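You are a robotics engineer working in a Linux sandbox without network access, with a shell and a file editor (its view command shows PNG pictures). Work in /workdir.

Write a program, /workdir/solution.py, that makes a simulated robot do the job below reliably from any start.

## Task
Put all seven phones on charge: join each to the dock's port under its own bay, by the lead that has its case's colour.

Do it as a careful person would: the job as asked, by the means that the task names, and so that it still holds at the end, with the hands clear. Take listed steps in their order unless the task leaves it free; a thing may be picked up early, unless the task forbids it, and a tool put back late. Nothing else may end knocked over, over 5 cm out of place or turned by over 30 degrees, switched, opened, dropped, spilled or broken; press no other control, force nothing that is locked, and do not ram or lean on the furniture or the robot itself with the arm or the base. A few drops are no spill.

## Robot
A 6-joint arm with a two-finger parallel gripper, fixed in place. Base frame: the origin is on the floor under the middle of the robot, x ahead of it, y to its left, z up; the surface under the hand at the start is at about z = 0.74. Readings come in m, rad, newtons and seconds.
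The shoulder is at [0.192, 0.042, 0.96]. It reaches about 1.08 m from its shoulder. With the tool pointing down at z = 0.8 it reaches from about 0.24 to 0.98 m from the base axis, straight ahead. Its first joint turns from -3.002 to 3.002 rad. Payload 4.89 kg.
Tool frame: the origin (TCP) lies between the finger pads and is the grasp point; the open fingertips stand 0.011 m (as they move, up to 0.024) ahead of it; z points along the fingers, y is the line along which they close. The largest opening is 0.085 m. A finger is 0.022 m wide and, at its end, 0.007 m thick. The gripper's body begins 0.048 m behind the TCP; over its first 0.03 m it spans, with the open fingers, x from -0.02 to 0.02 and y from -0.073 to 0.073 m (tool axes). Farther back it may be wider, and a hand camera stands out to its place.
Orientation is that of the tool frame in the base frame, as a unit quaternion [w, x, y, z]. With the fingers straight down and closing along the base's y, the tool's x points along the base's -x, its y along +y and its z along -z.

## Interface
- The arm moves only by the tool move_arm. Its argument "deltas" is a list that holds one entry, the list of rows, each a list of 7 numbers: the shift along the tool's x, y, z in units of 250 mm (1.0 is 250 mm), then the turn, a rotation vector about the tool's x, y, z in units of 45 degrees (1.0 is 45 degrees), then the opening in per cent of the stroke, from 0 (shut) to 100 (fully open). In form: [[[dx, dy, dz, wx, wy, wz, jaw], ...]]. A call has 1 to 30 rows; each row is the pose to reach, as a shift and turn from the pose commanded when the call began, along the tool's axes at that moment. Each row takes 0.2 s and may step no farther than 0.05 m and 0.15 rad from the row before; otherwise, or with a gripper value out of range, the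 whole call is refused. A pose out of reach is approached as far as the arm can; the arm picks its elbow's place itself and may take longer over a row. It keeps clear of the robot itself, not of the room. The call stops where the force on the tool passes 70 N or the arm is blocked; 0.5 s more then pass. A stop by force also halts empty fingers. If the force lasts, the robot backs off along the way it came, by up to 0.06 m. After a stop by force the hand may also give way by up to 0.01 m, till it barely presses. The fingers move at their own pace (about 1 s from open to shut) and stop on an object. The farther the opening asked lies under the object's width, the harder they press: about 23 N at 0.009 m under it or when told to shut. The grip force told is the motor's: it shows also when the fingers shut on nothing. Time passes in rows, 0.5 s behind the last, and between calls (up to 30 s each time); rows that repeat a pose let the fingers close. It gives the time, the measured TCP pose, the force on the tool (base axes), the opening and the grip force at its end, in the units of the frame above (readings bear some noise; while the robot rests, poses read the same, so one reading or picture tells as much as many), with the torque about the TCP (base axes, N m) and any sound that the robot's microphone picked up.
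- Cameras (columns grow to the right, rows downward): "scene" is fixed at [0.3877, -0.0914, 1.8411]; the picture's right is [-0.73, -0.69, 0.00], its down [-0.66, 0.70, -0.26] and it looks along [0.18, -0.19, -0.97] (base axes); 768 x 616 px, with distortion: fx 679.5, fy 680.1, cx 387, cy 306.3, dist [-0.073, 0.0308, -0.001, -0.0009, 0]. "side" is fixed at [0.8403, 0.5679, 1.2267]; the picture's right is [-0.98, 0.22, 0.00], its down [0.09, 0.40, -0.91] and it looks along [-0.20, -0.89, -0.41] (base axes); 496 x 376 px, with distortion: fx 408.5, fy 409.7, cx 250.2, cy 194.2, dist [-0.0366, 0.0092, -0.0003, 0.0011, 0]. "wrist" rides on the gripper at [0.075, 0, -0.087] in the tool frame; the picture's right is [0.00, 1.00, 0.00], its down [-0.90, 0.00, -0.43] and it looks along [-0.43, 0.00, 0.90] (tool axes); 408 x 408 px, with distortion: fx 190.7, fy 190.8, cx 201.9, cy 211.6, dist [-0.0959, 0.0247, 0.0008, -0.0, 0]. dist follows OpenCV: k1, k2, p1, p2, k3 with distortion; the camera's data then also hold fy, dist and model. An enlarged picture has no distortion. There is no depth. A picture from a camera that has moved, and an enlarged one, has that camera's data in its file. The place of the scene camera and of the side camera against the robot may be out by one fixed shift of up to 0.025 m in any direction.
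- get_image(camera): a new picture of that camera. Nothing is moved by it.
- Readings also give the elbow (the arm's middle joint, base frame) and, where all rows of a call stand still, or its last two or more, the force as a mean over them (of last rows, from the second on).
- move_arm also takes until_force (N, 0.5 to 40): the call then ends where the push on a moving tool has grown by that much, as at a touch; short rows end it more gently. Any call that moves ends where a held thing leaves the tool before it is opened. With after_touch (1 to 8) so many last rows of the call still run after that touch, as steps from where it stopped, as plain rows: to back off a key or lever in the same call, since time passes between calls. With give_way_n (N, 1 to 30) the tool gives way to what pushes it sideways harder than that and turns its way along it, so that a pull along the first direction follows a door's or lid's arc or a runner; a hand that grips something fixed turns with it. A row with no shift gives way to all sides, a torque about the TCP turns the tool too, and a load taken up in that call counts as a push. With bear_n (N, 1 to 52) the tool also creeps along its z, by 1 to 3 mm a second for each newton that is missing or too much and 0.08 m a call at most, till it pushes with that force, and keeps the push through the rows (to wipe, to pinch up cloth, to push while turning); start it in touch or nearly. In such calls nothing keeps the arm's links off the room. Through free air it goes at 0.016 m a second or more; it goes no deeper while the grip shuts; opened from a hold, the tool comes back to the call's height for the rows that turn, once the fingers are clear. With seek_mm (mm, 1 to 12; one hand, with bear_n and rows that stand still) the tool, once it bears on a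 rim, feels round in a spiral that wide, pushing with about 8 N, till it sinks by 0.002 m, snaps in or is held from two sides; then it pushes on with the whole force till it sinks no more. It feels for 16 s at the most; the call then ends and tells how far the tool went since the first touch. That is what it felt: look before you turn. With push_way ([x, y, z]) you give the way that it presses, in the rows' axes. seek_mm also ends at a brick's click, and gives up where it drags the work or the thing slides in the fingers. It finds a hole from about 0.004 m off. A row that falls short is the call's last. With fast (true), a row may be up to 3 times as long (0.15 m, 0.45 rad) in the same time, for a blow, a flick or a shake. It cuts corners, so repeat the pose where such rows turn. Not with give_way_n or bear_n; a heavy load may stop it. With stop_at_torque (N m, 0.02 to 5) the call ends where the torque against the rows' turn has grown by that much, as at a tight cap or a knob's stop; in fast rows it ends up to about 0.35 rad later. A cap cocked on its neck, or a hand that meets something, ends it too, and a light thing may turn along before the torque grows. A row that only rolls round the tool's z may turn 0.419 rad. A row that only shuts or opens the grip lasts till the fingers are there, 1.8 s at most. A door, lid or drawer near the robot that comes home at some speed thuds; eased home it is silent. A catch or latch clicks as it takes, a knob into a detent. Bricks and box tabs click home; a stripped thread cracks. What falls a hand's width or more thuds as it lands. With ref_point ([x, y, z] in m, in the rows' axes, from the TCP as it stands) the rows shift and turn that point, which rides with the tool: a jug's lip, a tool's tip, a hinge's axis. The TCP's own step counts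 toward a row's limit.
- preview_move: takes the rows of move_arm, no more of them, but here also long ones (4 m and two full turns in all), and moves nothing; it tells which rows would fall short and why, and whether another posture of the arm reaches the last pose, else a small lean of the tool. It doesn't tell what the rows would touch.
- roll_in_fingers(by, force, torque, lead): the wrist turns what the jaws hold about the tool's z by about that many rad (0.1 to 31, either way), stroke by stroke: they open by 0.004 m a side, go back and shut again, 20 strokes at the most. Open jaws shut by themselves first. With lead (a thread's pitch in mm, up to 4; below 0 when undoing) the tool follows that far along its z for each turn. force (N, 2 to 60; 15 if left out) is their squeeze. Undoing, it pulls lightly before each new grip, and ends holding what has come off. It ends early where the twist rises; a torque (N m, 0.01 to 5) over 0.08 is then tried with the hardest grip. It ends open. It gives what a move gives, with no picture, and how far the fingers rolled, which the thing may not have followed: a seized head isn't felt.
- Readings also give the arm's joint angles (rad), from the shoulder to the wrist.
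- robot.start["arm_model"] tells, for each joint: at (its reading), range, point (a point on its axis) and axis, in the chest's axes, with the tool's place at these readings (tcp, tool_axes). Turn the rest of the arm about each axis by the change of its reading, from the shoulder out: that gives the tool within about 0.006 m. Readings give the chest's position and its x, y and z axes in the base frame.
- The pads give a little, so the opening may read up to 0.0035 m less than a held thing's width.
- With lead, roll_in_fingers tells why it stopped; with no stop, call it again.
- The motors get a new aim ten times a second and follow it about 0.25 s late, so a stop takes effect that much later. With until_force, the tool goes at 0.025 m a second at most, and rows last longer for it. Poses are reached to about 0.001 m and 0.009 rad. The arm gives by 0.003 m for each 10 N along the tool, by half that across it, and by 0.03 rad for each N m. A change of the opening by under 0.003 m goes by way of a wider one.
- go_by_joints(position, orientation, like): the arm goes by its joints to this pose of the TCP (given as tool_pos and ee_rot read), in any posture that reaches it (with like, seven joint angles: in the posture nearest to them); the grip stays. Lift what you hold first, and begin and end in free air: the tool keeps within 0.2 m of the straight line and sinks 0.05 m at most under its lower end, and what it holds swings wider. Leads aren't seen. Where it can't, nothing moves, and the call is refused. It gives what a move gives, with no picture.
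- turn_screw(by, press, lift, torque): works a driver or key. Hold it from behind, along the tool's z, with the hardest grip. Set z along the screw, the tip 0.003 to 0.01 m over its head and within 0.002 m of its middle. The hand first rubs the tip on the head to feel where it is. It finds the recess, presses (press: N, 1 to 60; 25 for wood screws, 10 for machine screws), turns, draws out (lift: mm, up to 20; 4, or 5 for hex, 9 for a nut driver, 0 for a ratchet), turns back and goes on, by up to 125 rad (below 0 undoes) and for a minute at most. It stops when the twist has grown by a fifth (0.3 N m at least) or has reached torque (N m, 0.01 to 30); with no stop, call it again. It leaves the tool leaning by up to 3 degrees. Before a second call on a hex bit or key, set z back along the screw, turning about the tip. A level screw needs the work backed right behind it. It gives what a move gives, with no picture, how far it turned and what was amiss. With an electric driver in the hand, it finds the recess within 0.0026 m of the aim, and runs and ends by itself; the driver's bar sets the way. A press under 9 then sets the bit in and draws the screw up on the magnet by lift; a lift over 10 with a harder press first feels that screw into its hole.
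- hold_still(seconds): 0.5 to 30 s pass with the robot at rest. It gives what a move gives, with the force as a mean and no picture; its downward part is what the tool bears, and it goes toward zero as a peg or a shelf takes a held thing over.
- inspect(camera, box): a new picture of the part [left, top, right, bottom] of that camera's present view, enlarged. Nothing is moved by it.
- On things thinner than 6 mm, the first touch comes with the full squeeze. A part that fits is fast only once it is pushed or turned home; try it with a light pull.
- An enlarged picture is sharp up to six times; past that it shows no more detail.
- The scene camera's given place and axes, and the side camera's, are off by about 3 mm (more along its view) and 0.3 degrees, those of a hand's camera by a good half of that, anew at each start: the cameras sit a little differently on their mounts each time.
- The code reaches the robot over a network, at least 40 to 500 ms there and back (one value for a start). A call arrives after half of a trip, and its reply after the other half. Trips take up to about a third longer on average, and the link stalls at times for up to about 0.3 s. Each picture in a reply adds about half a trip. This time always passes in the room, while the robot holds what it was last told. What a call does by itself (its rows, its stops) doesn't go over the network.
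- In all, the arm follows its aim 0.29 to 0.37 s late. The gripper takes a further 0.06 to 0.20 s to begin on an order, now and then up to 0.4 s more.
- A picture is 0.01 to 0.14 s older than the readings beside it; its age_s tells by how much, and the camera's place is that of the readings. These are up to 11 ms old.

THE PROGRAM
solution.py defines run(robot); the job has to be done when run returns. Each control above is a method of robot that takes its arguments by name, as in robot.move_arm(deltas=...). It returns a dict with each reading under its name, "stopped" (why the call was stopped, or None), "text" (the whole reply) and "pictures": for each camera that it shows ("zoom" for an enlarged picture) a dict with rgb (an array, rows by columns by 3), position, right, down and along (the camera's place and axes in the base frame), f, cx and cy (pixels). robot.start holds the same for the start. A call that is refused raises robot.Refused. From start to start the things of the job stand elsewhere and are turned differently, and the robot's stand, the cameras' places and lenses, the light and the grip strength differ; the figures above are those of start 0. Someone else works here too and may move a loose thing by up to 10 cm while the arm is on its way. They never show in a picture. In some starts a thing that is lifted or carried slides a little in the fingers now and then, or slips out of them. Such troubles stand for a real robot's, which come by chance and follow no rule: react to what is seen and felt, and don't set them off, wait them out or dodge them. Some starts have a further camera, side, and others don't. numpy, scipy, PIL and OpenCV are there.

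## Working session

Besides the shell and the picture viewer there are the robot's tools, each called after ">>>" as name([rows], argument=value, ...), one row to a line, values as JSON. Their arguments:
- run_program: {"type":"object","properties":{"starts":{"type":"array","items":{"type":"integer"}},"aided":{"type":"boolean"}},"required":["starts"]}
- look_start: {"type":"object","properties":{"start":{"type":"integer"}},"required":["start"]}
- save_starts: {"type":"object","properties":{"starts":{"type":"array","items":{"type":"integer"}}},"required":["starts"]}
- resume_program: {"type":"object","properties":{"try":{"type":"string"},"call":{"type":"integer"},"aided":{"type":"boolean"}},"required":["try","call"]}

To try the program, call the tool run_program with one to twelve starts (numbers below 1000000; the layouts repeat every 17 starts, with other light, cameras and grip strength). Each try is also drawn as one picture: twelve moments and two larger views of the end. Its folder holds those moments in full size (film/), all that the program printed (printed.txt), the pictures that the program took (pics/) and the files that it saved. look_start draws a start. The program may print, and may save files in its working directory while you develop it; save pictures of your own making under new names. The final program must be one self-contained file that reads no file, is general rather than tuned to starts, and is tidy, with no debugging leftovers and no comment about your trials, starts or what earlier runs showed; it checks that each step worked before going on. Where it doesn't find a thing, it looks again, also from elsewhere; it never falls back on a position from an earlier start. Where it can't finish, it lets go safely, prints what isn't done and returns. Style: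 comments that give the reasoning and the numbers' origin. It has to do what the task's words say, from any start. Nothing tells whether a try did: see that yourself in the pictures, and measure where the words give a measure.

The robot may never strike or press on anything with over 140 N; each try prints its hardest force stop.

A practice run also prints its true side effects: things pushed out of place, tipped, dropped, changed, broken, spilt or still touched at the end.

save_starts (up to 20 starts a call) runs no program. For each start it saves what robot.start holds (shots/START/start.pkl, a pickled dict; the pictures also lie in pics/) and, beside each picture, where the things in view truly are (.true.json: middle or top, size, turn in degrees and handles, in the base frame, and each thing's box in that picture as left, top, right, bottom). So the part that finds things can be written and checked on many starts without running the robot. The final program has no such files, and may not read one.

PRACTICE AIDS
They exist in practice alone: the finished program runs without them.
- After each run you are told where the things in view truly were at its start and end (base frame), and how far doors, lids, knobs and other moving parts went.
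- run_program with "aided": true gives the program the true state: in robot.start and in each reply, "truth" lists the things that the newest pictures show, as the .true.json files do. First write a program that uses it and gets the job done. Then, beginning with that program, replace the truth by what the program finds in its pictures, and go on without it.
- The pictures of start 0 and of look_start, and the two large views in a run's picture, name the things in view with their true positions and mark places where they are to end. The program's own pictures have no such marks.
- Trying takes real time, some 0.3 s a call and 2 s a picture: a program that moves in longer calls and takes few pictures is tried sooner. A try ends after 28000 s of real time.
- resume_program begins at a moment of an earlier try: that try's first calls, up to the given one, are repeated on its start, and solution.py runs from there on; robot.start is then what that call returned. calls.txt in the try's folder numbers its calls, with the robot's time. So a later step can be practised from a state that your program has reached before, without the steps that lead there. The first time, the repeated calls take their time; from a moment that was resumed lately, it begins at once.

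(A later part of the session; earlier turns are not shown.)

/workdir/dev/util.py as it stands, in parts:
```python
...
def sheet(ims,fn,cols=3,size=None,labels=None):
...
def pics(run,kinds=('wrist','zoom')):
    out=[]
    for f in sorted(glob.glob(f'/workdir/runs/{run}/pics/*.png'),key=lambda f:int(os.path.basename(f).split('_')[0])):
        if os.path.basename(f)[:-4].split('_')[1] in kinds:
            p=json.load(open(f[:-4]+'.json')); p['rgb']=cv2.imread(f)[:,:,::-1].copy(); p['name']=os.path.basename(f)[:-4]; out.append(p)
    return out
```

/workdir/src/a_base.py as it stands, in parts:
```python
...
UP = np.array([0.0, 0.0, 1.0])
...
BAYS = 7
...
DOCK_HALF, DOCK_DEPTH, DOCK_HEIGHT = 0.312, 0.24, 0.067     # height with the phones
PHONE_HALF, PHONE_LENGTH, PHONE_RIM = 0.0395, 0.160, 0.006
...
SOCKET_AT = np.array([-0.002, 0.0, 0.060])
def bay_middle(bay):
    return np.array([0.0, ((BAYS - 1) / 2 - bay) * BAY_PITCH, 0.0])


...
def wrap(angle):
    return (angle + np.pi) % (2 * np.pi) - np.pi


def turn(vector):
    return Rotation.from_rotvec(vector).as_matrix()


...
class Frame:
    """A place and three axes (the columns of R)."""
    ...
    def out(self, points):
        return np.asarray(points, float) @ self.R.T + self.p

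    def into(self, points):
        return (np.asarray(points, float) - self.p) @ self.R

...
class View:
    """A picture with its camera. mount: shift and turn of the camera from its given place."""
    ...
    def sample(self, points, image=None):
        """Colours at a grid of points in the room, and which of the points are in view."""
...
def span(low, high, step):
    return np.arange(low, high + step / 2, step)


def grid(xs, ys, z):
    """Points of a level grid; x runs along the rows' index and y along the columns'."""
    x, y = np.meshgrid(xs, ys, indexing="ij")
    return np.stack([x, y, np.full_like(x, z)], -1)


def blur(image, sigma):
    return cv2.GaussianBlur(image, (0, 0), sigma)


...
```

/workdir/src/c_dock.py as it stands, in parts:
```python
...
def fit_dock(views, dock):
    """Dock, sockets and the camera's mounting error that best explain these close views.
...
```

```bash
cd /workdir; cat > src/d_leads.py <<'EOF'


# ---------------------------------------------------------------- leads on the table

class Kind:
    """A plug's sizes, measured in enlarged pictures; places are from the body's middle."""

    def __init__(self, name, length, width, height, metal, metal_width, metal_height):
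        self.name, self.length, self.width, self.height = name, length, width, height
        self.metal, self.metal_width, self.metal_height = metal, metal_width, metal_height
        self.tip = length / 2 + metal


WIDE = Kind("wide", 0.0245, 0.016, 0.008, 0.008, 0.012, 0.0045)
SMALL = Kind("small", 0.022, 0.012, 0.007, 0.006, 0.0083, 0.0025)
CABLE_RADIUS = 0.0018
SLEEVE = 0.010          # the tapering sleeve behind a plug's body
TABLE, HIDDEN = -1, -2  # labels in a map; a lead has the number of its bay


def table_colour(colours):
    """The bare table is the commonest colour on it; it gives the light's cast and strength."""
    colours = colours.reshape(-1, 3)
    for share in (60, 80):
        off = np.linalg.norm(colours - np.median(colours, 0), axis=1)
        colours = colours[off <= np.percentile(off, share)]
    return np.maximum(np.median(colours, 0), 1)


def chroma(ratio):
    """Hue and its strength as a complex number, from a colour divided by the table's."""
    return ratio @ np.exp(2j * np.pi / 3 * np.arange(3)).astype(np.complex64)


def case_colours(view, dock):
    """Each phone's case against the table's colour, read along the rim's front and sides."""
    table, seen = view.sample(dock.out(grid(span(-0.2, -0.04, 0.004), span(-0.3, 0.3, 0.004), 0)))
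    table = table_colour(table[seen])
    inset = PHONE_HALF - PHONE_RIM / 2
    rim = np.vstack([grid([SOCKET_AT[0] + PHONE_RIM / 2], span(-0.025, 0.025, 0.001), DOCK_HEIGHT)[0],
                     grid(span(0.015, 0.05, 0.001), [-inset, inset], DOCK_HEIGHT).reshape(-1, 3)])
    return np.array([np.median(view.sample(dock.out(rim[None] + bay_middle(bay)))[0][0], 0) / table
                     for bay in range(BAYS)])


def behind_dock(eye, points):
    """Which points the dock hides from an eye, all in the dock's frame."""
    low, high = np.array([-0.005, -DOCK_HALF - 0.003, -1]), np.array([DOCK_DEPTH, DOCK_HALF + 0.003, DOCK_HEIGHT + 0.002])
    way = eye - points + 1e-9
    a, b = (low - points) / way, (high - points) / way
    return np.maximum(np.minimum(a, b).max(-1), 0) < np.maximum(a, b).min(-1)


class Map:
    """The table from above in the dock's frame: which lead shows where, and how fully."""

    def __init__(self, low, high, step):
        self.low, self.step = np.array(low, float), step
        self.points = grid(span(low[0], high[0], step), span(low[1], high[1], step), 0.005)
        shape = self.points.shape[:2]
        self.label, self.cover = np.full(shape, HIDDEN), np.zeros(shape, np.float32)
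        self.bright = np.zeros(shape, np.float32)
        self.slant = np.full(shape, np.inf)

    def forget(self):
        self.slant[:] = np.inf

    def add(self, view, dock, cases):
        """Take in a picture, wherever it looks down more steeply than those before it."""
        eye = dock.into(view.camera.p)
        rgb, seen = view.sample(dock.out(self.points))
        seen &= ~behind_dock(eye, self.points)
        down = view.camera.into(dock.out(self.points))
        seen &= down[..., 1] < 0.13 * down[..., 2]       # lower down are the fingers
        if seen.sum() < 100:
            return
        ratio = rgb / table_colour(rgb[seen][::7])
        hue, case_hue = chroma(ratio), chroma(cases)
        # Shadows and the table's grain: the median over 6 cm, which no plug fills.
        coarse = max(1, int(0.004 / self.step))
        level = np.where(seen & (abs(hue) < 0.2), ratio.mean(-1), 1.0)[::coarse, ::coarse]
        level = cv2.medianBlur(np.clip(level * 100, 0, 255).astype(np.uint8), 15) / np.float32(100)
        level = np.maximum(cv2.resize(level, seen.shape[::-1]), 0.75)
        bright = ratio.mean(-1) / level
        # A coloured lead is known by its hue, which shade and blurred edges leave alone;
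        # a case with no hue to speak of is known by being brighter than the table.
        plain = abs(case_hue) < 0.2 * cases.mean(-1)
        apart = abs(np.angle(hue[..., None] * case_hue.conj()))
        apart[..., plain] = np.pi
        label = apart.argmin(-1)
        cover = abs(hue) / level / abs(case_hue)[label] * (apart.min(-1) < 0.6)
        for bay in np.flatnonzero(plain):
            pale = (bright - 1) / (cases[bay].mean() - 1) * (abs(hue) < 0.28 * ratio.mean(-1))
            label[pale > cover] = bay
            cover = np.maximum(cover, pale)
        label[cover < 0.4] = TABLE
        slant = np.linalg.norm((self.points - eye)[..., :2], axis=-1) / eye[2]
        new = seen & (slant < self.slant)
        self.label[new], self.cover[new], self.slant[new] = label[new], np.minimum(cover, 1)[new], slant[new]
        self.bright[new] = bright[new]

    def at(self, image, points, order=1, outside=0.0):
        index = (np.asarray(points)[..., :2] - self.low) / self.step
        return ndimage.map_coordinates(image, np.moveaxis(index, -1, 0), order=order, cval=outside)

    def evidence(self, bay):
        """1 where this lead shows, -1 on bare table, and about 0 where it may lie hidden."""
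        own = np.where(self.label == bay, np.clip(4 * self.cover - 1.8, -0.2, 1), -0.3)
        return np.where(self.label == TABLE, -1.0, own).astype(np.float32)


class Plug:
    """A plug lying on the table; frame is at its body's middle, x toward the tip."""

    def __init__(self, bay, kind, place, yaw, score):
        self.bay, self.kind, self.score = bay, kind, score
        self.frame = Frame.level([place[0], place[1], kind.height / 2], yaw)


def plug_pattern(kind, step):
    """Points round a plug and weights that sum to 1 where the evidence is as a plug would give."""
    x, y = [a.ravel() for a in np.meshgrid(span(-0.026, 0.018, step), span(-0.013, 0.013, step))]
    outside = np.maximum(abs(x) - kind.length / 2, abs(y) - kind.width / 2 - 0.0002)
    tail = x < -kind.length / 2
    # the metal mirrors whatever is near, so it counts for little either way
    metal = (x > 0) & (abs(y) < kind.metal_width / 2)
    weights = (0.4 * share(outside < 0) + 0.2 * share(tail & (abs(y) < CABLE_RADIUS))
               - 0.3 * share((outside > 0) & (outside < 0.004) & ~metal & ~(tail & (abs(y) < 0.003)))
               - 0.1 * share((outside > 0) & (outside < 0.006) & metal))
    used = weights != 0
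    return np.stack([x, y], -1)[used], weights[used]


def share(mask):
    return mask / mask.sum()


def find_plugs(table, bay, kind, allowed=None):
    """The places where a plug of this kind and colour fits best, the best first."""
    evidence = blur(table.evidence(bay), 0.0005 / table.step)
    solid = blur((table.label == bay).astype(np.float32), 0.004 / table.step) > 0.5
    if allowed is not None:
        solid &= allowed
    stride = max(1, round(0.002 / table.step))
    middles = table.points[::stride, ::stride][solid[::stride, ::stride]][:, :2]
    if not len(middles):
        return []

    def scores(pattern, places, yaw):
        points, weights = pattern
        return table.at(evidence, places[..., None, :] + points @ turn(yaw * UP)[:2, :2].T, outside=-0.3) @ weights

    rough, fine = plug_pattern(kind, 0.002), plug_pattern(kind, 0.0005)
    yaws = np.radians(np.arange(0, 360, 12))
    table_of_scores = np.array([scores(rough, middles, yaw) for yaw in yaws])
    plugs = []
    while len(plugs) < 3 and table_of_scores.max() > 0.3:
        a, k = np.unravel_index(table_of_scores.argmax(), table_of_scores.shape)
        first = np.r_[middles[k], yaws[a]]
        fit = minimize(lambda q: -scores(fine, q[:2], q[2]), first, method="Nelder-Mead", options=dict(
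            initial_simplex=first + np.vstack([np.zeros(3), np.diag([0.001, 0.001, 0.08])]), xatol=1e-3, fatol=2e-4))
        plugs.append(Plug(bay, kind, fit.x[:2], fit.x[2], -fit.fun))
        table_of_scores[:, np.linalg.norm(middles - middles[k], axis=1) < 0.011] = -1
    return sorted(plugs, key=lambda plug: -plug.score)


def trace_cable(table, bay, start, yaw, length, step=0.004):
    """Follow a lead from a point, across places where others hide it; points every step."""
    evidence = blur(table.evidence(bay), 0.0008 / table.step)
    bends = np.radians(span(-24, 24, 6))     # the tightest loops have a radius of 1 cm
    paths, yaws, sums = np.array(start[:2], float)[None, None], np.array([yaw]), np.zeros(1)
    best = (0.0, paths[0])
    for count in range(int(length / step)):
        new_yaws = (yaws[:, None] + bends).ravel()
        parent = np.repeat(np.arange(len(yaws)), len(bends))
        ends = paths[parent, -1] + step * np.stack([np.cos(new_yaws), np.sin(new_yaws)], -1)
        gain = table.at(evidence, ends, outside=-0.3) - 2.5 * np.tile(bends, len(yaws)) ** 2
        if count > 12:      # never back along the part already followed
            gain -= 0.9 * (np.linalg.norm(paths[parent, :-12] - ends[:, None], axis=-1).min(1) < 0.0025)
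        new_sums = sums[parent] + gain
        order = np.argsort(-new_sums)
        # keep the best of each cluster of like endings, so that real alternatives survive
        cells = np.c_[np.round(ends[order] / 0.001), np.round(new_yaws[order] / 0.2)]
        keep = order[np.sort(np.unique(cells, axis=0, return_index=True)[1])[:40]]
        paths = np.concatenate([paths[parent[keep]], ends[keep, None]], 1)
        yaws, sums = new_yaws[keep], new_sums[keep]
        if sums[0] > best[0]:
            best = (sums[0], paths[0])
        if sums[0] < best[0] - 6:
            break
    return best[1]
EOF
cat > dev/vis.py <<'EOF'
import sys,time; sys.path[:0]=['/workdir/dev']
from util import *
for f in 'a_base b_arm c_dock d_leads'.split(): exec(open(f'/workdir/src/{f}.py').read())
np.set_printoptions(precision=3,suppress=True,linewidth=200)
PAL=np.array([[0,170,0],[255,140,0],[150,60,220],[255,255,255],[230,0,0],[40,90,255],[240,220,0],[30,30,30],[110,110,110]],np.uint8)
def drawmap(m,plugs=(),lines=(),k=1.5):
    im=cv2.resize(PAL[m.label],None,fx=k,fy=k,interpolation=cv2.INTER_NEAREST)
    def px(P): return np.round((((np.asarray(P)[...,:2]-m.low)/m.step+.5)*k-.5)[...,::-1]*16).astype(np.int32)
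    for p in plugs:
        L,W=p.kind.length/2,p.kind.width/2
        cv2.polylines(im,[px(p.frame.out([[-L,-W,0],[L,-W,0],[p.kind.tip,0,0],[L,W,0],[-L,W,0]]))],True,(0,255,255),1,cv2.LINE_AA,4)
    for l in lines: cv2.polylines(im,[px(l)],False,(0,0,0),1,cv2.LINE_AA,4)
    return im[::-1,::-1].copy()
EOF
cat > dev/t_leads.py <<'EOF'
exec(open('/workdir/dev/vis.py').read())
ims=[]
NAMES='green orange purple white red blue yellow'.split()
for s in (8,11,6,9):
    P=pics(f'009_start{s}'); p,y=pickle.load(open(f'/workdir/runs/009_start{s}/dock.pkl','rb'))
    dock,mount,so=fit_dock([View(q) for q in P[-5:]],Frame.level(p,y))
    cases=case_colours(View(P[2],mount),dock); print(np.degrees(np.angle(chroma(cases))).round(),abs(chroma(cases)),cases.mean(1))
    t=time.time(); m=Map((-.34,-.5),(.06,.5),0.001)
    for q in P[3:6]: m.add(View(q,mount),dock,cases)
    t1=time.time()-t
    T={t['name']:t for t in json.load(open(f'/workdir/shots/{s}/pics/000_scene.true.json'))['things']}
    pl=[];ln=[]
    for b in range(7):
        for k in (WIDE,SMALL):
            c=find_plugs(m,b,k); pl+=c[:1]; tr=T.get(f'{NAMES[b]} {k.name} plug')
            e=None
            if tr: e=(c[0].frame.into(dock.into(tr['centre']))*1000-[k.metal*500,0,0]).round(1)[:2],round(np.degrees(wrap(c[0].frame.yaw+dock.yaw))-tr['yaw']-90,1)
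            print(s,NAMES[b],k.name,[round(x.score,2) for x in c],e)
        p=pl[-2]; ln.append(trace_cable(m,b,p.frame.out([-0.014,0,0]),p.frame.yaw+np.pi,0.36))
    print('time',t1,time.time()-t,[len(l)*4 for l in ln])
    ims.append(drawmap(m,pl,ln,1))
sheet(ims,'s',2)
EOF
python3 dev/t_leads.py
```

```text
[ 133.   27.  -89.   28.    1. -139.   48.] [0.466 0.888 0.436 0.105 0.883 0.67  1.021] [0.714 0.885 0.799 1.399 0.725 0.8   1.174]
8 green wide [np.float64(0.87), np.float64(0.8), np.float64(0.56)] (array([-0.7, -0.6]), np.float64(0.3))
8 green small [np.float64(0.89), np.float64(0.67), np.float64(0.57)] (array([-0.8, -1. ]), np.float64(-0.8))
8 orange wide [np.float64(0.85), np.float64(0.8), np.float64(0.6)] (array([-1.8, -0.9]), np.float64(0.6))
8 orange small [np.float64(0.86), np.float64(0.68), np.float64(0.6)] (array([-1.4, -1.1]), np.float64(0.7))
8 purple wide [np.float64(0.91), np.float64(0.91), np.float64(0.78)] (array([ 0.5, -0.4]), np.float64(-0.3))
8 purple small [np.float64(0.9), np.float64(0.7), np.float64(0.57)] (array([-0.1, -0.7]), np.float64(-0.0))
8 white wide [np.float64(0.87), np.float64(0.63), np.float64(0.53)] (array([-0.3,  0. ]), np.float64(-0.6))
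8 white small [np.float64(0.83), np.float64(0.76), np.float64(0.53)] (array([ 0.3, -0.4]), np.float64(-0.1))
8 red wide [np.float64(0.89), np.float64(0.75), np.float64(0.56)] (array([-0.7, -0.7]), np.float64(-0.7))
8 red small [np.float64(0.86), np.float64(0.7), np.float64(0.58)] (array([-0.4, -0.4]), np.float64(-0.4))
8 blue wide [np.float64(0.89), np.float64(0.79), np.float64(0.57)] None
8 blue small [np.float64(0.89), np.float64(0.68), np.float64(0.58)] None
8 yellow wide [np.float64(0.89), np.float64(0.78), np.float64(0.55)] None
8 yellow small [np.float64(0.89), np.float64(0.71), np.float64(0.57)] None
time 1.1241497993469238 6.240995407104492 [356, 364, 360, 356, 360, 360, 364]
[ 131.   24.  -90.   25.    1. -138.   47.] [0.525 0.938 0.374 0.108 0.894 0.713 1.044] [0.637 0.84  0.632 1.36  0.688 0.75  1.058]
11 green wide [np.float64(0.88), np.float64(0.79), np.float64(0.57)] (array([0.2, 0.3]), np.float64(0.4))
11 green small [np.float64(0.88), np.float64(0.69), np.float64(0.58)] (array([-0.3,  0.7]), np.float64(1.0))
11 orange wide [np.float64(0.82), np.float64(0.79), np.float64(0.57)] (array([-0.1,  0.2]), np.float64(0.2))
11 orange small [np.float64(0.84), np.float64(0.61), np.float64(0.58)] (array([-0.3,  0.5]), np.float64(0.3))
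11 purple wide [np.float64(0.88), np.float64(0.82), np.float64(0.56)] (array([0.1, 0.8]), np.float64(-0.4))
11 purple small [np.float64(0.87), np.float64(0.68), np.float64(0.57)] (array([-0.4,  0.4]), np.float64(-0.3))
11 white wide [np.float64(0.82), np.float64(0.73), np.float64(0.68)] (array([0.1, 0.8]), np.float64(-1.1))
11 white small [np.float64(0.88), np.float64(0.8), np.float64(0.67)] (array([0.1, 0.8]), np.float64(-1.3))
11 red wide [np.float64(0.9), np.float64(0.77), np.float64(0.56)] (array([0.6, 0.3]), np.float64(-0.1))
11 red small [np.float64(0.89), np.float64(0.72), np.float64(0.56)] (array([-0.2,  0.4]), np.float64(-0.7))
11 blue wide [np.float64(0.9), np.float64(0.75), np.float64(0.55)] None
11 blue small [np.float64(0.89), np.float64(0.71), np.float64(0.55)] None
11 yellow wide [np.float64(0.89), np.float64(0.79), np.float64(0.56)] None
11 yellow small [np.float64(0.88), np.float64(0.69), np.float64(0.57)] None
time 1.0527691841125488 4.64859676361084 [360, 364, 360, 360, 360, 148, 364]
[ 130.   25.  -90.   28.    1. -139.   47.] [0.449 0.878 0.418 0.141 0.819 0.634 0.967] [0.616 0.841 0.709 1.371 0.658 0.718 1.017]
6 green wide [np.float64(0.89), np.float64(0.8), np.float64(0.55)] (array([0.3, 0.1]), np.float64(0.3))
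6 green small [np.float64(0.88), np.float64(0.69), np.float64(0.54)] (array([0.4, 0.5]), np.float64(1.0))
6 orange wide [np.float64(0.9), np.float64(0.79), np.float64(0.56)] (array([ 0.6, -0.1]), np.float64(0.6))
6 orange small [np.float64(0.89), np.float64(0.69), np.float64(0.57)] (array([0. , 0.2]), np.float64(0.9))
6 purple wide [np.float64(0.9), np.float64(0.8), np.float64(0.55)] (array([0.2, 0.2]), np.float64(0.1))
6 purple small [np.float64(0.88), np.float64(0.69), np.float64(0.57)] (array([0.1, 0.2]), np.float64(-0.5))
6 white wide [np.float64(0.9), np.float64(0.71), np.float64(0.54)] (array([0.4, 0.8]), np.float64(0.7))
6 white small [np.float64(0.88), np.float64(0.74), np.float64(0.54)] (array([0.7, 0.1]), np.float64(-0.1))
6 red wide [np.float64(0.87), np.float64(0.79), np.float64(0.56)] (array([-0.1,  0.8]), np.float64(-0.6))
6 red small [np.float64(0.88), np.float64(0.68), np.float64(0.58)] (array([-0.4,  0.6]), np.float64(0.3))
6 blue wide [np.float64(0.89), np.float64(0.79), np.float64(0.55)] None
6 blue small [np.float64(0.89), np.float64(0.68), np.float64(0.57)] None
6 yellow wide [np.float64(0.9), np.float64(0.78), np.float64(0.55)] None
6 yellow small [np.float64(0.89), np.float64(0.72), np.float64(0.58)] None
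time 0.8832941055297852 4.2605226039886475 [356, 360, 152, 140, 364, 356, 364]
[ 129.   24.  -89.   32.    1. -138.   47.] [0.447 0.825 0.448 0.163 0.894 0.621 0.947] [0.6   0.783 0.77  1.581 0.687 0.722 1.034]
9 green wide [np.float64(0.9), np.float64(0.78), np.float64(0.56)] (array([-0. , -0.7]), np.float64(0.1))
9 green small [np.float64(0.89), np.float64(0.7), np.float64(0.56)] (array([-0.5, -0.1]), np.float64(0.2))
9 orange wide [np.float64(0.87), np.float64(0.82), np.float64(0.58)] (array([ -0.8, -44.4]), np.float64(0.0))
9 orange small [np.float64(0.81), np.float64(0.66), np.float64(0.58)] (array([-1.4, -0.7]), np.float64(0.8))
9 purple wide [np.float64(0.88), np.float64(0.8), np.float64(0.57)] (array([-0.8, -0.4]), np.float64(-1.1))
9 purple small [np.float64(0.88), np.float64(0.68), np.float64(0.58)] (array([-1.5, -0.3]), np.float64(-0.7))
9 white wide [np.float64(0.84), np.float64(0.66), np.float64(0.52)] (array([0.1, 0.5]), np.float64(-0.6))
9 white small [np.float64(0.84), np.float64(0.77), np.float64(0.53)] (array([-0.5, -0.4]), np.float64(0.3))
9 red wide [np.float64(0.9), np.float64(0.77), np.float64(0.55)] (array([ 0.1, -0. ]), np.float64(0.5))
9 red small [np.float64(0.89), np.float64(0.72), np.float64(0.56)] (array([-0. , -0.6]), np.float64(0.4))
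9 blue wide [np.float64(0.84), np.float64(0.84), np.float64(0.56)] None
9 blue small [np.float64(0.86), np.float64(0.66), np.float64(0.57)] None
9 yellow wide [np.float64(0.89), np.float64(0.8), np.float64(0.57)] None
9 yellow small [np.float64(0.88), np.float64(0.69), np.float64(0.58)] None
time 0.826603889465332 4.3012402057647705 [160, 364, 364, 360, 360, 360, 364]
```

View /workdir/v/s.png

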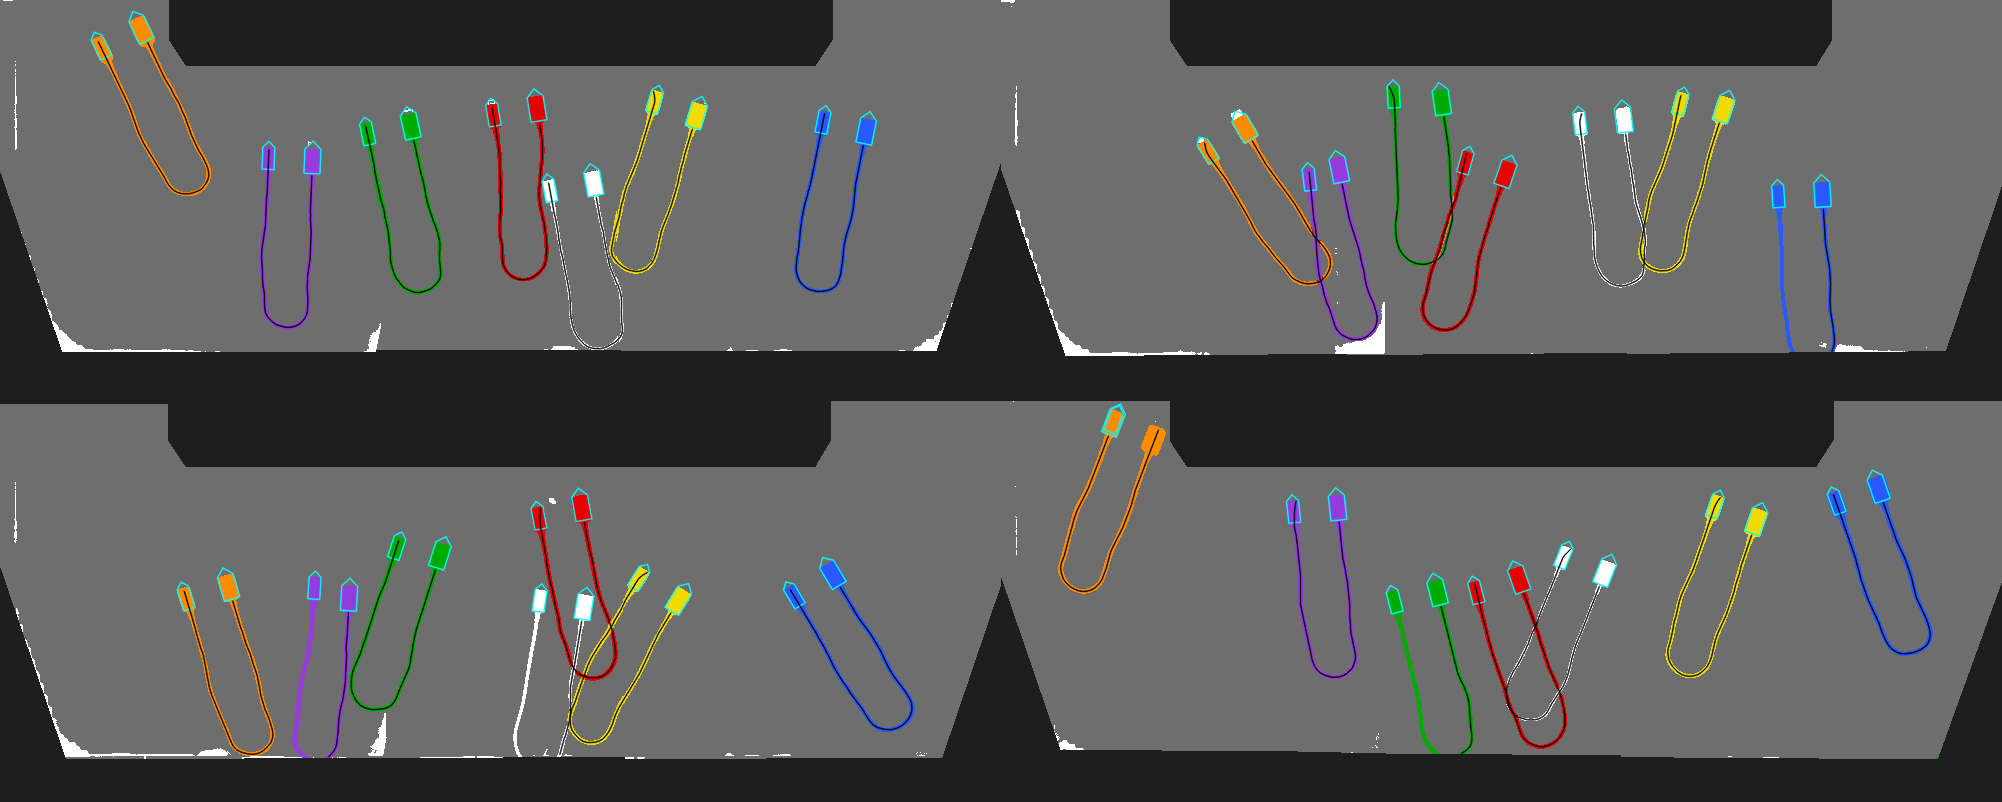

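```bash
cd /workdir; ls; ls src dev runs; wc -l src/*.py; cat src/a_base.py
```

```text
dev
pics
runs
shots
solution.py
src
start0
v
dev:
exlib.py
t_dock.py
t_fit.py
t_leads.py
util.py
vis.py

runs:
002_start16
003_start0
004_start0
005_start0
006_start0
007_start0
009_start11
009_start6
009_start8
009_start9

src:
a_base.py
b_arm.py
c_dock.py
d_leads.py
z_collect.py
  172 src/a_base.py
  171 src/b_arm.py
   91 src/c_dock.py
  191 src/d_leads.py
   30 src/z_collect.py
  655 total
"""Put seven phones on charge: wide plug into the dock's port, small plug into the phone."""
import cv2
import numpy as np
from scipy import ndimage
from scipy.optimize import least_squares, minimize
from scipy.spatial.transform import Rotation

UP = np.array([0.0, 0.0, 1.0])
TABLE_GUESS = 0.74      # given with the task; a touch measures it

# The dock, measured in enlarged pictures. Its frame has the origin on the table under the
# middle of the front face, x into the dock and y to the left of someone who faces it.
BAYS = 7
BAY_PITCH = 0.088
DOCK_HALF, DOCK_DEPTH, DOCK_HEIGHT = 0.312, 0.24, 0.067     # height with the phones
PHONE_HALF, PHONE_LENGTH, PHONE_RIM = 0.0395, 0.160, 0.006
PORT_AT = np.array([0.0, -0.030, 0.025])        # from the middle of its bay
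SOCKET_AT = np.array([-0.002, 0.0, 0.060])


def bay_middle(bay):
    return np.array([0.0, ((BAYS - 1) / 2 - bay) * BAY_PITCH, 0.0])


def heading(yaw):
    return np.array([np.cos(yaw), np.sin(yaw), 0.0])


def wrap(angle):
    return (angle + np.pi) % (2 * np.pi) - np.pi


def turn(vector):
    return Rotation.from_rotvec(vector).as_matrix()


def turn_between(a, b):
    """Rotation vector that takes the axes a to the axes b, in the frame they are given in."""
    return Rotation.from_matrix(b @ a.T).as_rotvec()


class Frame:
    """A place and three axes (the columns of R)."""

    def __init__(self, p, R):
        self.p, self.R = np.array(p, float), np.array(R, float)

    @classmethod
    def level(cls, p, yaw):
        return cls(p, turn(yaw * UP))

    @property
    def yaw(self):
        return np.arctan2(self.R[1, 0], self.R[0, 0])

    def out(self, points):
        return np.asarray(points, float) @ self.R.T + self.p

    def into(self, points):
        return (np.asarray(points, float) - self.p) @ self.R

    def __mul__(self, other):
        return Frame(self.out(other.p), self.R @ other.R)

    def inverse(self):
        return Frame(-self.p @ self.R, self.R.T)


class View:
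    """A picture with its camera. mount: shift and turn of the camera from its given place."""

    def __init__(self, picture, mount=np.zeros(6)):
        self.rgb = np.asarray(picture["rgb"], np.float32)
        axes = np.array([picture[k] for k in ("right", "down", "along")], float).T
        self.given = Frame(picture["position"], Rotation.from_matrix(axes).as_matrix())
        self.f = np.array([picture["f"], picture.get("fy", picture["f"])], float)
        self.centre = np.array([picture["cx"], picture["cy"]], float)
        self.dist = picture.get("dist")
        self.remount(mount)

    def remount(self, mount):
        self.camera = self.given * Frame(mount[:3], turn(mount[3:]))

    def project(self, points):
        q = self.camera.into(points)
        depth = np.maximum(q[..., 2], 1e-6)
        x, y = np.clip(q[..., 0] / depth, -3, 3), np.clip(q[..., 1] / depth, -3, 3)
        if self.dist is not None:
            k1, k2, p1, p2, k3 = self.dist
            r2 = x * x + y * y
            s = 1 + r2 * (k1 + r2 * (k2 + r2 * k3))
            x, y = (x * s + 2 * p1 * x * y + p2 * (r2 + 2 * x * x),
                    y * s + 2 * p2 * x * y + p1 * (r2 + 2 * y * y))
        return np.stack([x, y], -1) * self.f + self.centre

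    def sample(self, points, image=None):
        """Colours at a grid of points in the room, and which of the points are in view."""
        uv = self.project(points).astype(np.float32)
        rows, cols = self.rgb.shape[:2]
        seen = (uv >= 0).all(-1) & (uv[..., 0] <= cols - 1) & (uv[..., 1] <= rows - 1)
        return cv2.remap(self.rgb if image is None else image, uv[..., 0], uv[..., 1],
                         cv2.INTER_LINEAR, borderMode=cv2.BORDER_REPLICATE), seen


def span(low, high, step):
    return np.arange(low, high + step / 2, step)


def grid(xs, ys, z):
    """Points of a level grid; x runs along the rows' index and y along the columns'."""
    x, y = np.meshgrid(xs, ys, indexing="ij")
    return np.stack([x, y, np.full_like(x, z)], -1)


def blur(image, sigma):
    return cv2.GaussianBlur(image, (0, 0), sigma)


# ---------------------------------------------------------------- finding the dock

def dock_pattern(step):
    """The dock from above: bright rims round dark screens, a dark back, the table around."""
    xs, ys = span(-0.03, DOCK_DEPTH + 0.03, step), span(-DOCK_HALF - 0.03, DOCK_HALF + 0.03, step)
    x, y = np.meshgrid(span(xs[0], xs[-1], step / 3), span(ys[0], ys[-1], step / 3), indexing="ij")
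    pattern = np.where((x > -0.01) & (x < DOCK_DEPTH) & (abs(y) < DOCK_HALF), 0.2, 0.6)
    across = abs((y + BAY_PITCH / 2) % BAY_PITCH - BAY_PITCH / 2)
    inset = np.minimum(PHONE_HALF - across, PHONE_LENGTH / 2 - abs(x - SOCKET_AT[0] - PHONE_LENGTH / 2))
    inset[abs(y) > BAYS * BAY_PITCH / 2] = -1
    pattern[inset > 0] = 1.0
    pattern[inset > PHONE_RIM] = 0.0
    return blur(pattern.astype(np.float32), 3)[::3, ::3].copy(), np.array([xs[0], ys[0], 0.0])


def find_dock(view, table_heights, around=None, hidden_below=None):
    """Best match of the dock's top in a picture: (correlation, the dock's frame).

    The picture is laid out on the plane of the phones' tops for each turn of the dock.
    """
    value = np.log(view.rgb.max(-1) + 8)
    value = np.clip(value - np.median(value), -1.2, 0.5)
    if hidden_below is not None:
        value[hidden_below:] = -0.6
    best = (-1.0, None)

    def search(best, step, middle, reach, yaws, heights):
        pattern, corner = dock_pattern(step)
        xs = span(corner[0] - reach, DOCK_DEPTH + 0.03 + reach, step)
        ys = span(corner[1] - reach, -corner[1] + reach, step)
        points = grid(xs, ys, DOCK_HEIGHT)
        for z in heights:
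            for yaw in yaws:
                frame = Frame.level([middle[0], middle[1], z], yaw)
                top, seen = view.sample(frame.out(points), value)
                top[~seen] = -0.3
                match = cv2.matchTemplate(blur(top, 0.8), pattern, cv2.TM_CCOEFF_NORMED)
                i, j = np.unravel_index(match.argmax(), match.shape)
                origin = frame.out(np.array([xs[i], ys[j], 0.0]) - corner)
                # the ports face the robot's side of the table
                if match[i, j] > best[0] and origin @ heading(yaw) > 0:
                    best = (float(match[i, j]), Frame.level(origin, yaw))
        return best

    if around is None:
        # anywhere within the arm's reach
        best = search(best, 0.008, np.zeros(2), 1.0, np.radians(np.arange(-180, 180, 4)), table_heights[:1])
    else:
        best = search(best, 0.006, around.p, 0.2, around.yaw + np.radians(span(-21, 21, 3)), table_heights[:1])
    if best[1] is None:
        return best
    rough = best[1]
    return search((-1.0, rough), 0.003, rough.p, 0.10 if len(table_heights) > 1 else 0.03,
                  rough.yaw + np.radians(span(-4, 4, 0.5)), table_heights)
```

```bash
cd /workdir; cat src/b_arm.py src/c_dock.py
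```

```text
# ---------------------------------------------------------------- the arm

FINGER_TIP = 0.024      # the nearly shut fingers end this far ahead of the TCP
PAD_HALF = 0.011
FULL_OPENING = 0.085
ROW_TIME = 0.2
CLEAR_ROWS = 235        # the gripper hides the wrist picture below this row


def hand_axes(yaw, tilt):
    """Fingers down with their front edge toward yaw; tilt leans the hand back from there."""
    z = -UP * np.cos(tilt) + heading(yaw) * np.sin(tilt)
    x = -heading(yaw) * np.cos(tilt) - UP * np.sin(tilt)
    return np.column_stack([x, np.cross(z, x), z])


def yaw_and_tilt(R):
    yaw = np.arctan2(-R[0, 1], R[1, 1])
    return yaw, np.arctan2(R[:, 2] @ heading(yaw), -R[2, 2])


class Arm:
    """Moves to poses in the base frame, which move_arm wants as steps from its last aim."""

    def __init__(self, robot):
        self.robot, self.reply = robot, robot.start
        self.aim = self.pose
        self.doubt = 0.0005 ** 2        # variance of our idea of the aim
        self.opening = FULL_OPENING
        self.heard = ""
        self.mount = np.zeros(6)
        self.lens = View(robot.start["pictures"]["wrist"])
        self.camera_on_hand = self.pose.inverse() * self.lens.given
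        self.model = {k: np.array(v, float) for k, v in robot.start["arm_model"].items()}
        self.chest = Frame(robot.start["chest position"], np.array(robot.start["chest axes"]).T)

    @property
    def pose(self):
        w, x, y, z = self.reply["ee_rot"]
        return Frame(self.reply["tool_pos"], Rotation.from_quat([x, y, z, w]).as_matrix())

    @property
    def force(self):
        return np.array(self.reply.get("mean force", self.reply["ft_force"]), float)

    @property
    def gap(self):
        return self.reply["finger_gap"]

    def _forward(self, angles):
        m, frame = self.model, self.chest
        for point, axis, change in zip(m["point"], m["axis"], angles - m["at"]):
            R = turn(axis * change)
            frame = frame * Frame(point - R @ point, R)
        return frame * Frame(m["tcp"], m["tool_axes"].T)

    def reaches(self, pose):
        """Whether the present posture gets there with some room left in every joint."""
        low, high = self.model["range"].T.copy()
        free = high > low
        low, high = low[free] + 0.06, high[free] - 0.06
        low[2] += 0.25      # a nearly straight elbow places the hand badly
        angles = np.array(self.reply["joint angles"], float)
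        guess = angles[free]
        guess[0] += wrap(np.arctan2(pose.p[1], pose.p[0]) - np.arctan2(self.aim.p[1], self.aim.p[0]))
        guess[-1] = wrap(guess[0] - yaw_and_tilt(pose.R)[0])

        def miss(q):
            angles[free] = q
            got = self._forward(angles)
            return np.r_[got.p - pose.p, 0.3 * turn_between(got.R, pose.R)]

        fit = least_squares(miss, np.clip(guess, low + 0.01, high - 0.01), bounds=(low, high),
                            xtol=1e-4, ftol=1e-4, max_nfev=25)
        return np.linalg.norm(fit.fun) < 0.001

    @staticmethod
    def _wrist_yaw(pose):
        """The hand's yaw, unwrapped so that no turn leads through the last joint's stop."""
        outward = np.arctan2(pose.p[1], pose.p[0]) - 0.25
        return outward + wrap(yaw_and_tilt(pose.R)[0] - outward)

    def _path(self, start, goal, speed):
        yaws = self._wrist_yaw(start), self._wrist_yaw(goal)
        tilts = yaw_and_tilt(start.R)[1], yaw_and_tilt(goal.R)[1]
        # a row may turn 0.15 rad
        count = int(np.ceil(max(np.linalg.norm(goal.p - start.p) / (speed * ROW_TIME), 1e-3,
                                np.hypot(yaws[1] - yaws[0], tilts[1] - tilts[0]) / 0.135)))
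        path = [Frame(start.p + s * (goal.p - start.p),
                      hand_axes(np.interp(s, (0, 1), yaws), np.interp(s, (0, 1), tilts)))
                for s in np.arange(1, count) / count]
        return path + [goal]

    def move(self, *legs, opening=None, rest=0, **options):
        """Run along legs of (pose, speed in m/s). Returns why it was stopped, or None."""
        if opening is not None:
            self.opening = opening
        path = []
        for goal, speed in legs:
            path += self._path(path[-1] if path else self.aim, goal, speed)
        path += [path[-1] if path else self.aim] * (rest if path else max(rest, 1))
        self.heard = ""
        while path:
            # 30 rows to a call, and under half a turn, where a rotation vector would flip
            count = 1
            while count < min(30, len(path)) and np.linalg.norm(turn_between(self.aim.R, path[count].R)) < 2.8:
                count += 1
            part, path = path[:count], path[count:]
            stopped = self._send(part, options)
            if stopped:
                return stopped
        return None

    def _send(self, path, options):
        start = self.aim
        rows = [[*(start.into(f.p) / 0.25), *(start.R.T @ turn_between(start.R, f.R) / (np.pi / 4)),
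                 100 * self.opening / FULL_OPENING] for f in path]
        self.reply = self.robot.move_arm(deltas=[np.round(rows, 6).tolist()], **options)
        self.heard += str(self.reply.get("heard", ""))
        stopped, pose = self.reply["stopped"], self.pose
        points = np.array([start.p] + [f.p for f in path])
        steps = np.linalg.norm(np.diff(points, axis=0), axis=1)
        if stopped and "row's line" in stopped:
            # the aim stays on the path, as far along as the hand got
            shares = np.linspace(0, 1, 41)[:, None, None]
            line = points[:-1] + shares * np.diff(points, axis=0)
            k, row = np.unravel_index(np.linalg.norm(line - pose.p, axis=-1).argmin(), line.shape[:2])
            self.aim = Frame(line[k, row], min(path, key=lambda f: np.linalg.norm(turn_between(f.R, pose.R))).R)
            self.doubt += 0.0005 ** 2
        elif stopped or "bear_n" in options or np.linalg.norm(pose.p - path[-1].p) > 0.015:
            self.aim, self.doubt = pose, 0.001 ** 2
        else:
            self.aim = path[-1]
            self.doubt += (0.001 * steps.sum()) ** 2
            if np.linalg.norm(self.force) < 2 and steps.sum() > 0.003:
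                # The free hand scatters round the true aim: 0.4 mm after slow rows, 1.3 mm after
                # quick ones. Averaging these misses keeps our idea of the aim from drifting.
                scatter = 0.0004 if steps[steps > 0][-1] < 0.0025 else 0.0013
                gain = self.doubt / (self.doubt + scatter ** 2)
                self.doubt *= 1 - gain
                self.aim = Frame(self.aim.p + gain * (pose.p - self.aim.p),
                                 turn(0.05 * turn_between(self.aim.R, pose.R)) @ self.aim.R)
        return stopped

    def shifted(self, by):
        return Frame(self.aim.p + by, self.aim.R)

    def look(self, points=None):
        """A wrist picture, enlarged to just take in these points if there are any."""
        if points is None:
            return View(self.robot.get_image(camera="wrist")["pictures"]["wrist"], self.mount)
        self.lens.camera = self.pose * self.camera_on_hand
        uv = self.lens.project(points).reshape(-1, 2)
        size = self.lens.rgb.shape[1]
        half = np.clip(np.ptp(uv, axis=0).max() / 2, size / 12, size / 2)       # sharp up to six times
        middle = np.clip((uv.min(0) + uv.max(0)) / 2, half, size - half)
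        box = [int(round(v)) for v in np.r_[middle - half, middle + half]]
        return View(self.robot.inspect(camera="wrist", box=box)["pictures"]["zoom"], self.mount)

    def viewpoint(self, place, yaw, tilt):
        """The pose that puts the camera at this place, or as near to it as the arm reaches."""
        R = hand_axes(yaw, tilt)
        pose = Frame(place - R @ self.camera_on_hand.p, R)
        outward = heading(np.arctan2(place[1], place[0]))
        way = outward if np.hypot(*pose.p[:2]) < 0.6 else -outward
        for back in span(0, 0.3, 0.015):
            if self.reaches(Frame(pose.p + back * way, R)):
                return Frame(pose.p + back * way, R)
        return None


# ---------------------------------------------------------------- ports and sockets

def find_opening(view, dock, middle, outer, inner, shades, reach):
    """Where a framed opening in the dock's front shows: (correlation, pixel), or None.

    outer and inner are the frame's half sizes; shades are of the wall, the frame and the hole.
    """
    step, margin = 0.00015, 0.0017
    count = np.round((np.array(outer) + margin) / step).astype(int)
    y, z = np.meshgrid(*[np.arange(-n, n + 1) * step for n in count], indexing="ij")

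    def box(half):
        return np.clip((half[0] - abs(y)) / step + 0.5, 0, 1) * np.clip((half[1] - abs(z)) / step + 0.5, 0, 1)

    wall, rim, hole = shades
    pattern = blur((wall + (rim - wall) * box(outer) + (hole - rim) * box(inner)).astype(np.float32), 2.5)
    extra = int(reach / step)
    y, z = np.meshgrid(*[np.arange(-n - extra, n + extra + 1) * step for n in count], indexing="ij")
    front, seen = view.sample(dock.out(middle + np.stack([0 * y, y, z], -1)), view.rgb.max(-1))
    match = cv2.matchTemplate(front, pattern, cv2.TM_CCOEFF_NORMED)
    i, j = np.unravel_index(match.argmax(), match.shape)
    whole = seen[i:i + pattern.shape[0], j:j + pattern.shape[1]].all()
    if not whole or min(i, j) == 0 or max(i, j) == 2 * extra or match[i, j] < 0.6:
        return None

    def peak(a, b, c):
        return 0.5 * (a - c) / min(a - 2 * b + c, -1e-9)

    offset = np.array([0, i - extra + peak(*match[i - 1:i + 2, j]), j - extra + peak(*match[i, j - 1:j + 2])])
    return match[i, j], view.project(dock.out(middle + step * offset))


PORT_LOOK = dict(outer=(0.0075, 0.0035), inner=(0.0068, 0.0028), shades=(0.15, 1.0, 0.0))
SOCKET_LOOK = dict(outer=(0.0056, 0.0027), inner=(0.0048, 0.0019), shades=(1.0, 0.7, 0.0))


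def fit_dock(views, dock):
    """Dock, sockets and the camera's mounting error that best explain these close views.

    The views look from different sides, so a camera that sits off its given place (by some 2 mm
    and 0.2 degrees) would see the same port in different places. Returns None if too little shows.
    """
    guess, mount = dock, np.zeros(6)
    sockets = np.array([bay_middle(b) + SOCKET_AT for b in range(BAYS)])
    nominal = sockets.copy()

    def unpack(x):
        return (Frame.level(guess.p + x[:3], guess.yaw + x[3]), x[4:10],
                nominal + x[10:13] + x[13:].reshape(BAYS, 3))

    # what is known beforehand: dock roughly; mount; the phones together; each phone in its bay
    spread = np.r_[[0.02] * 3, 0.05, [0.002] * 3, [0.004] * 3, [0.002] * 3, [0.001, 0.001, 0.0002] * BAYS]
    x = np.zeros(len(spread))
    for reach in (0.011, 0.003):
        sightings = []
        for view in views:
            view.remount(mount)
            for bay in range(BAYS):
                for is_port, place, look in ((True, bay_middle(bay) + PORT_AT, PORT_LOOK),
                                             (False, sockets[bay], SOCKET_LOOK)):
                    uv = view.project(dock.out(place))
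                    if (uv > 0).all() and (uv < view.rgb.shape[0]).all():
                        found = find_opening(view, dock, place, reach=reach, **look)
                        if found:
                            sightings.append((view, bay, is_port, found[1]))
        if len(sightings) < 12:
            return None

        def misses(x):
            dock, mount, sockets = unpack(x)
            for view in views:
                view.remount(mount)
            return np.array([view.project(dock.out(bay_middle(bay) + PORT_AT if is_port else sockets[bay])) - uv
                             for view, bay, is_port, uv in sightings])

        for loss in ("soft_l1", "cauchy"):
            x = least_squares(lambda x: np.r_[misses(x).ravel() / 0.4, x / spread], x,
                              x_scale=spread, loss=loss, f_scale=2.0).x
        dock, mount, sockets = unpack(x)
    good = np.linalg.norm(misses(x), axis=1) < 1.5
    DEBUG.update(misses=misses(x), sight=[(views.index(v), b, p) for v, b, p, _ in sightings])
    # Both end bays must show: otherwise the fit could be a whole bay off.
    seen = {bay for (_, bay, is_port, _), ok in zip(sightings, good) if ok and not is_port}
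    if good.sum() < 12 or not {0, BAYS - 1} <= seen:
        return None
    return dock, mount, sockets


DEBUG = {}
```

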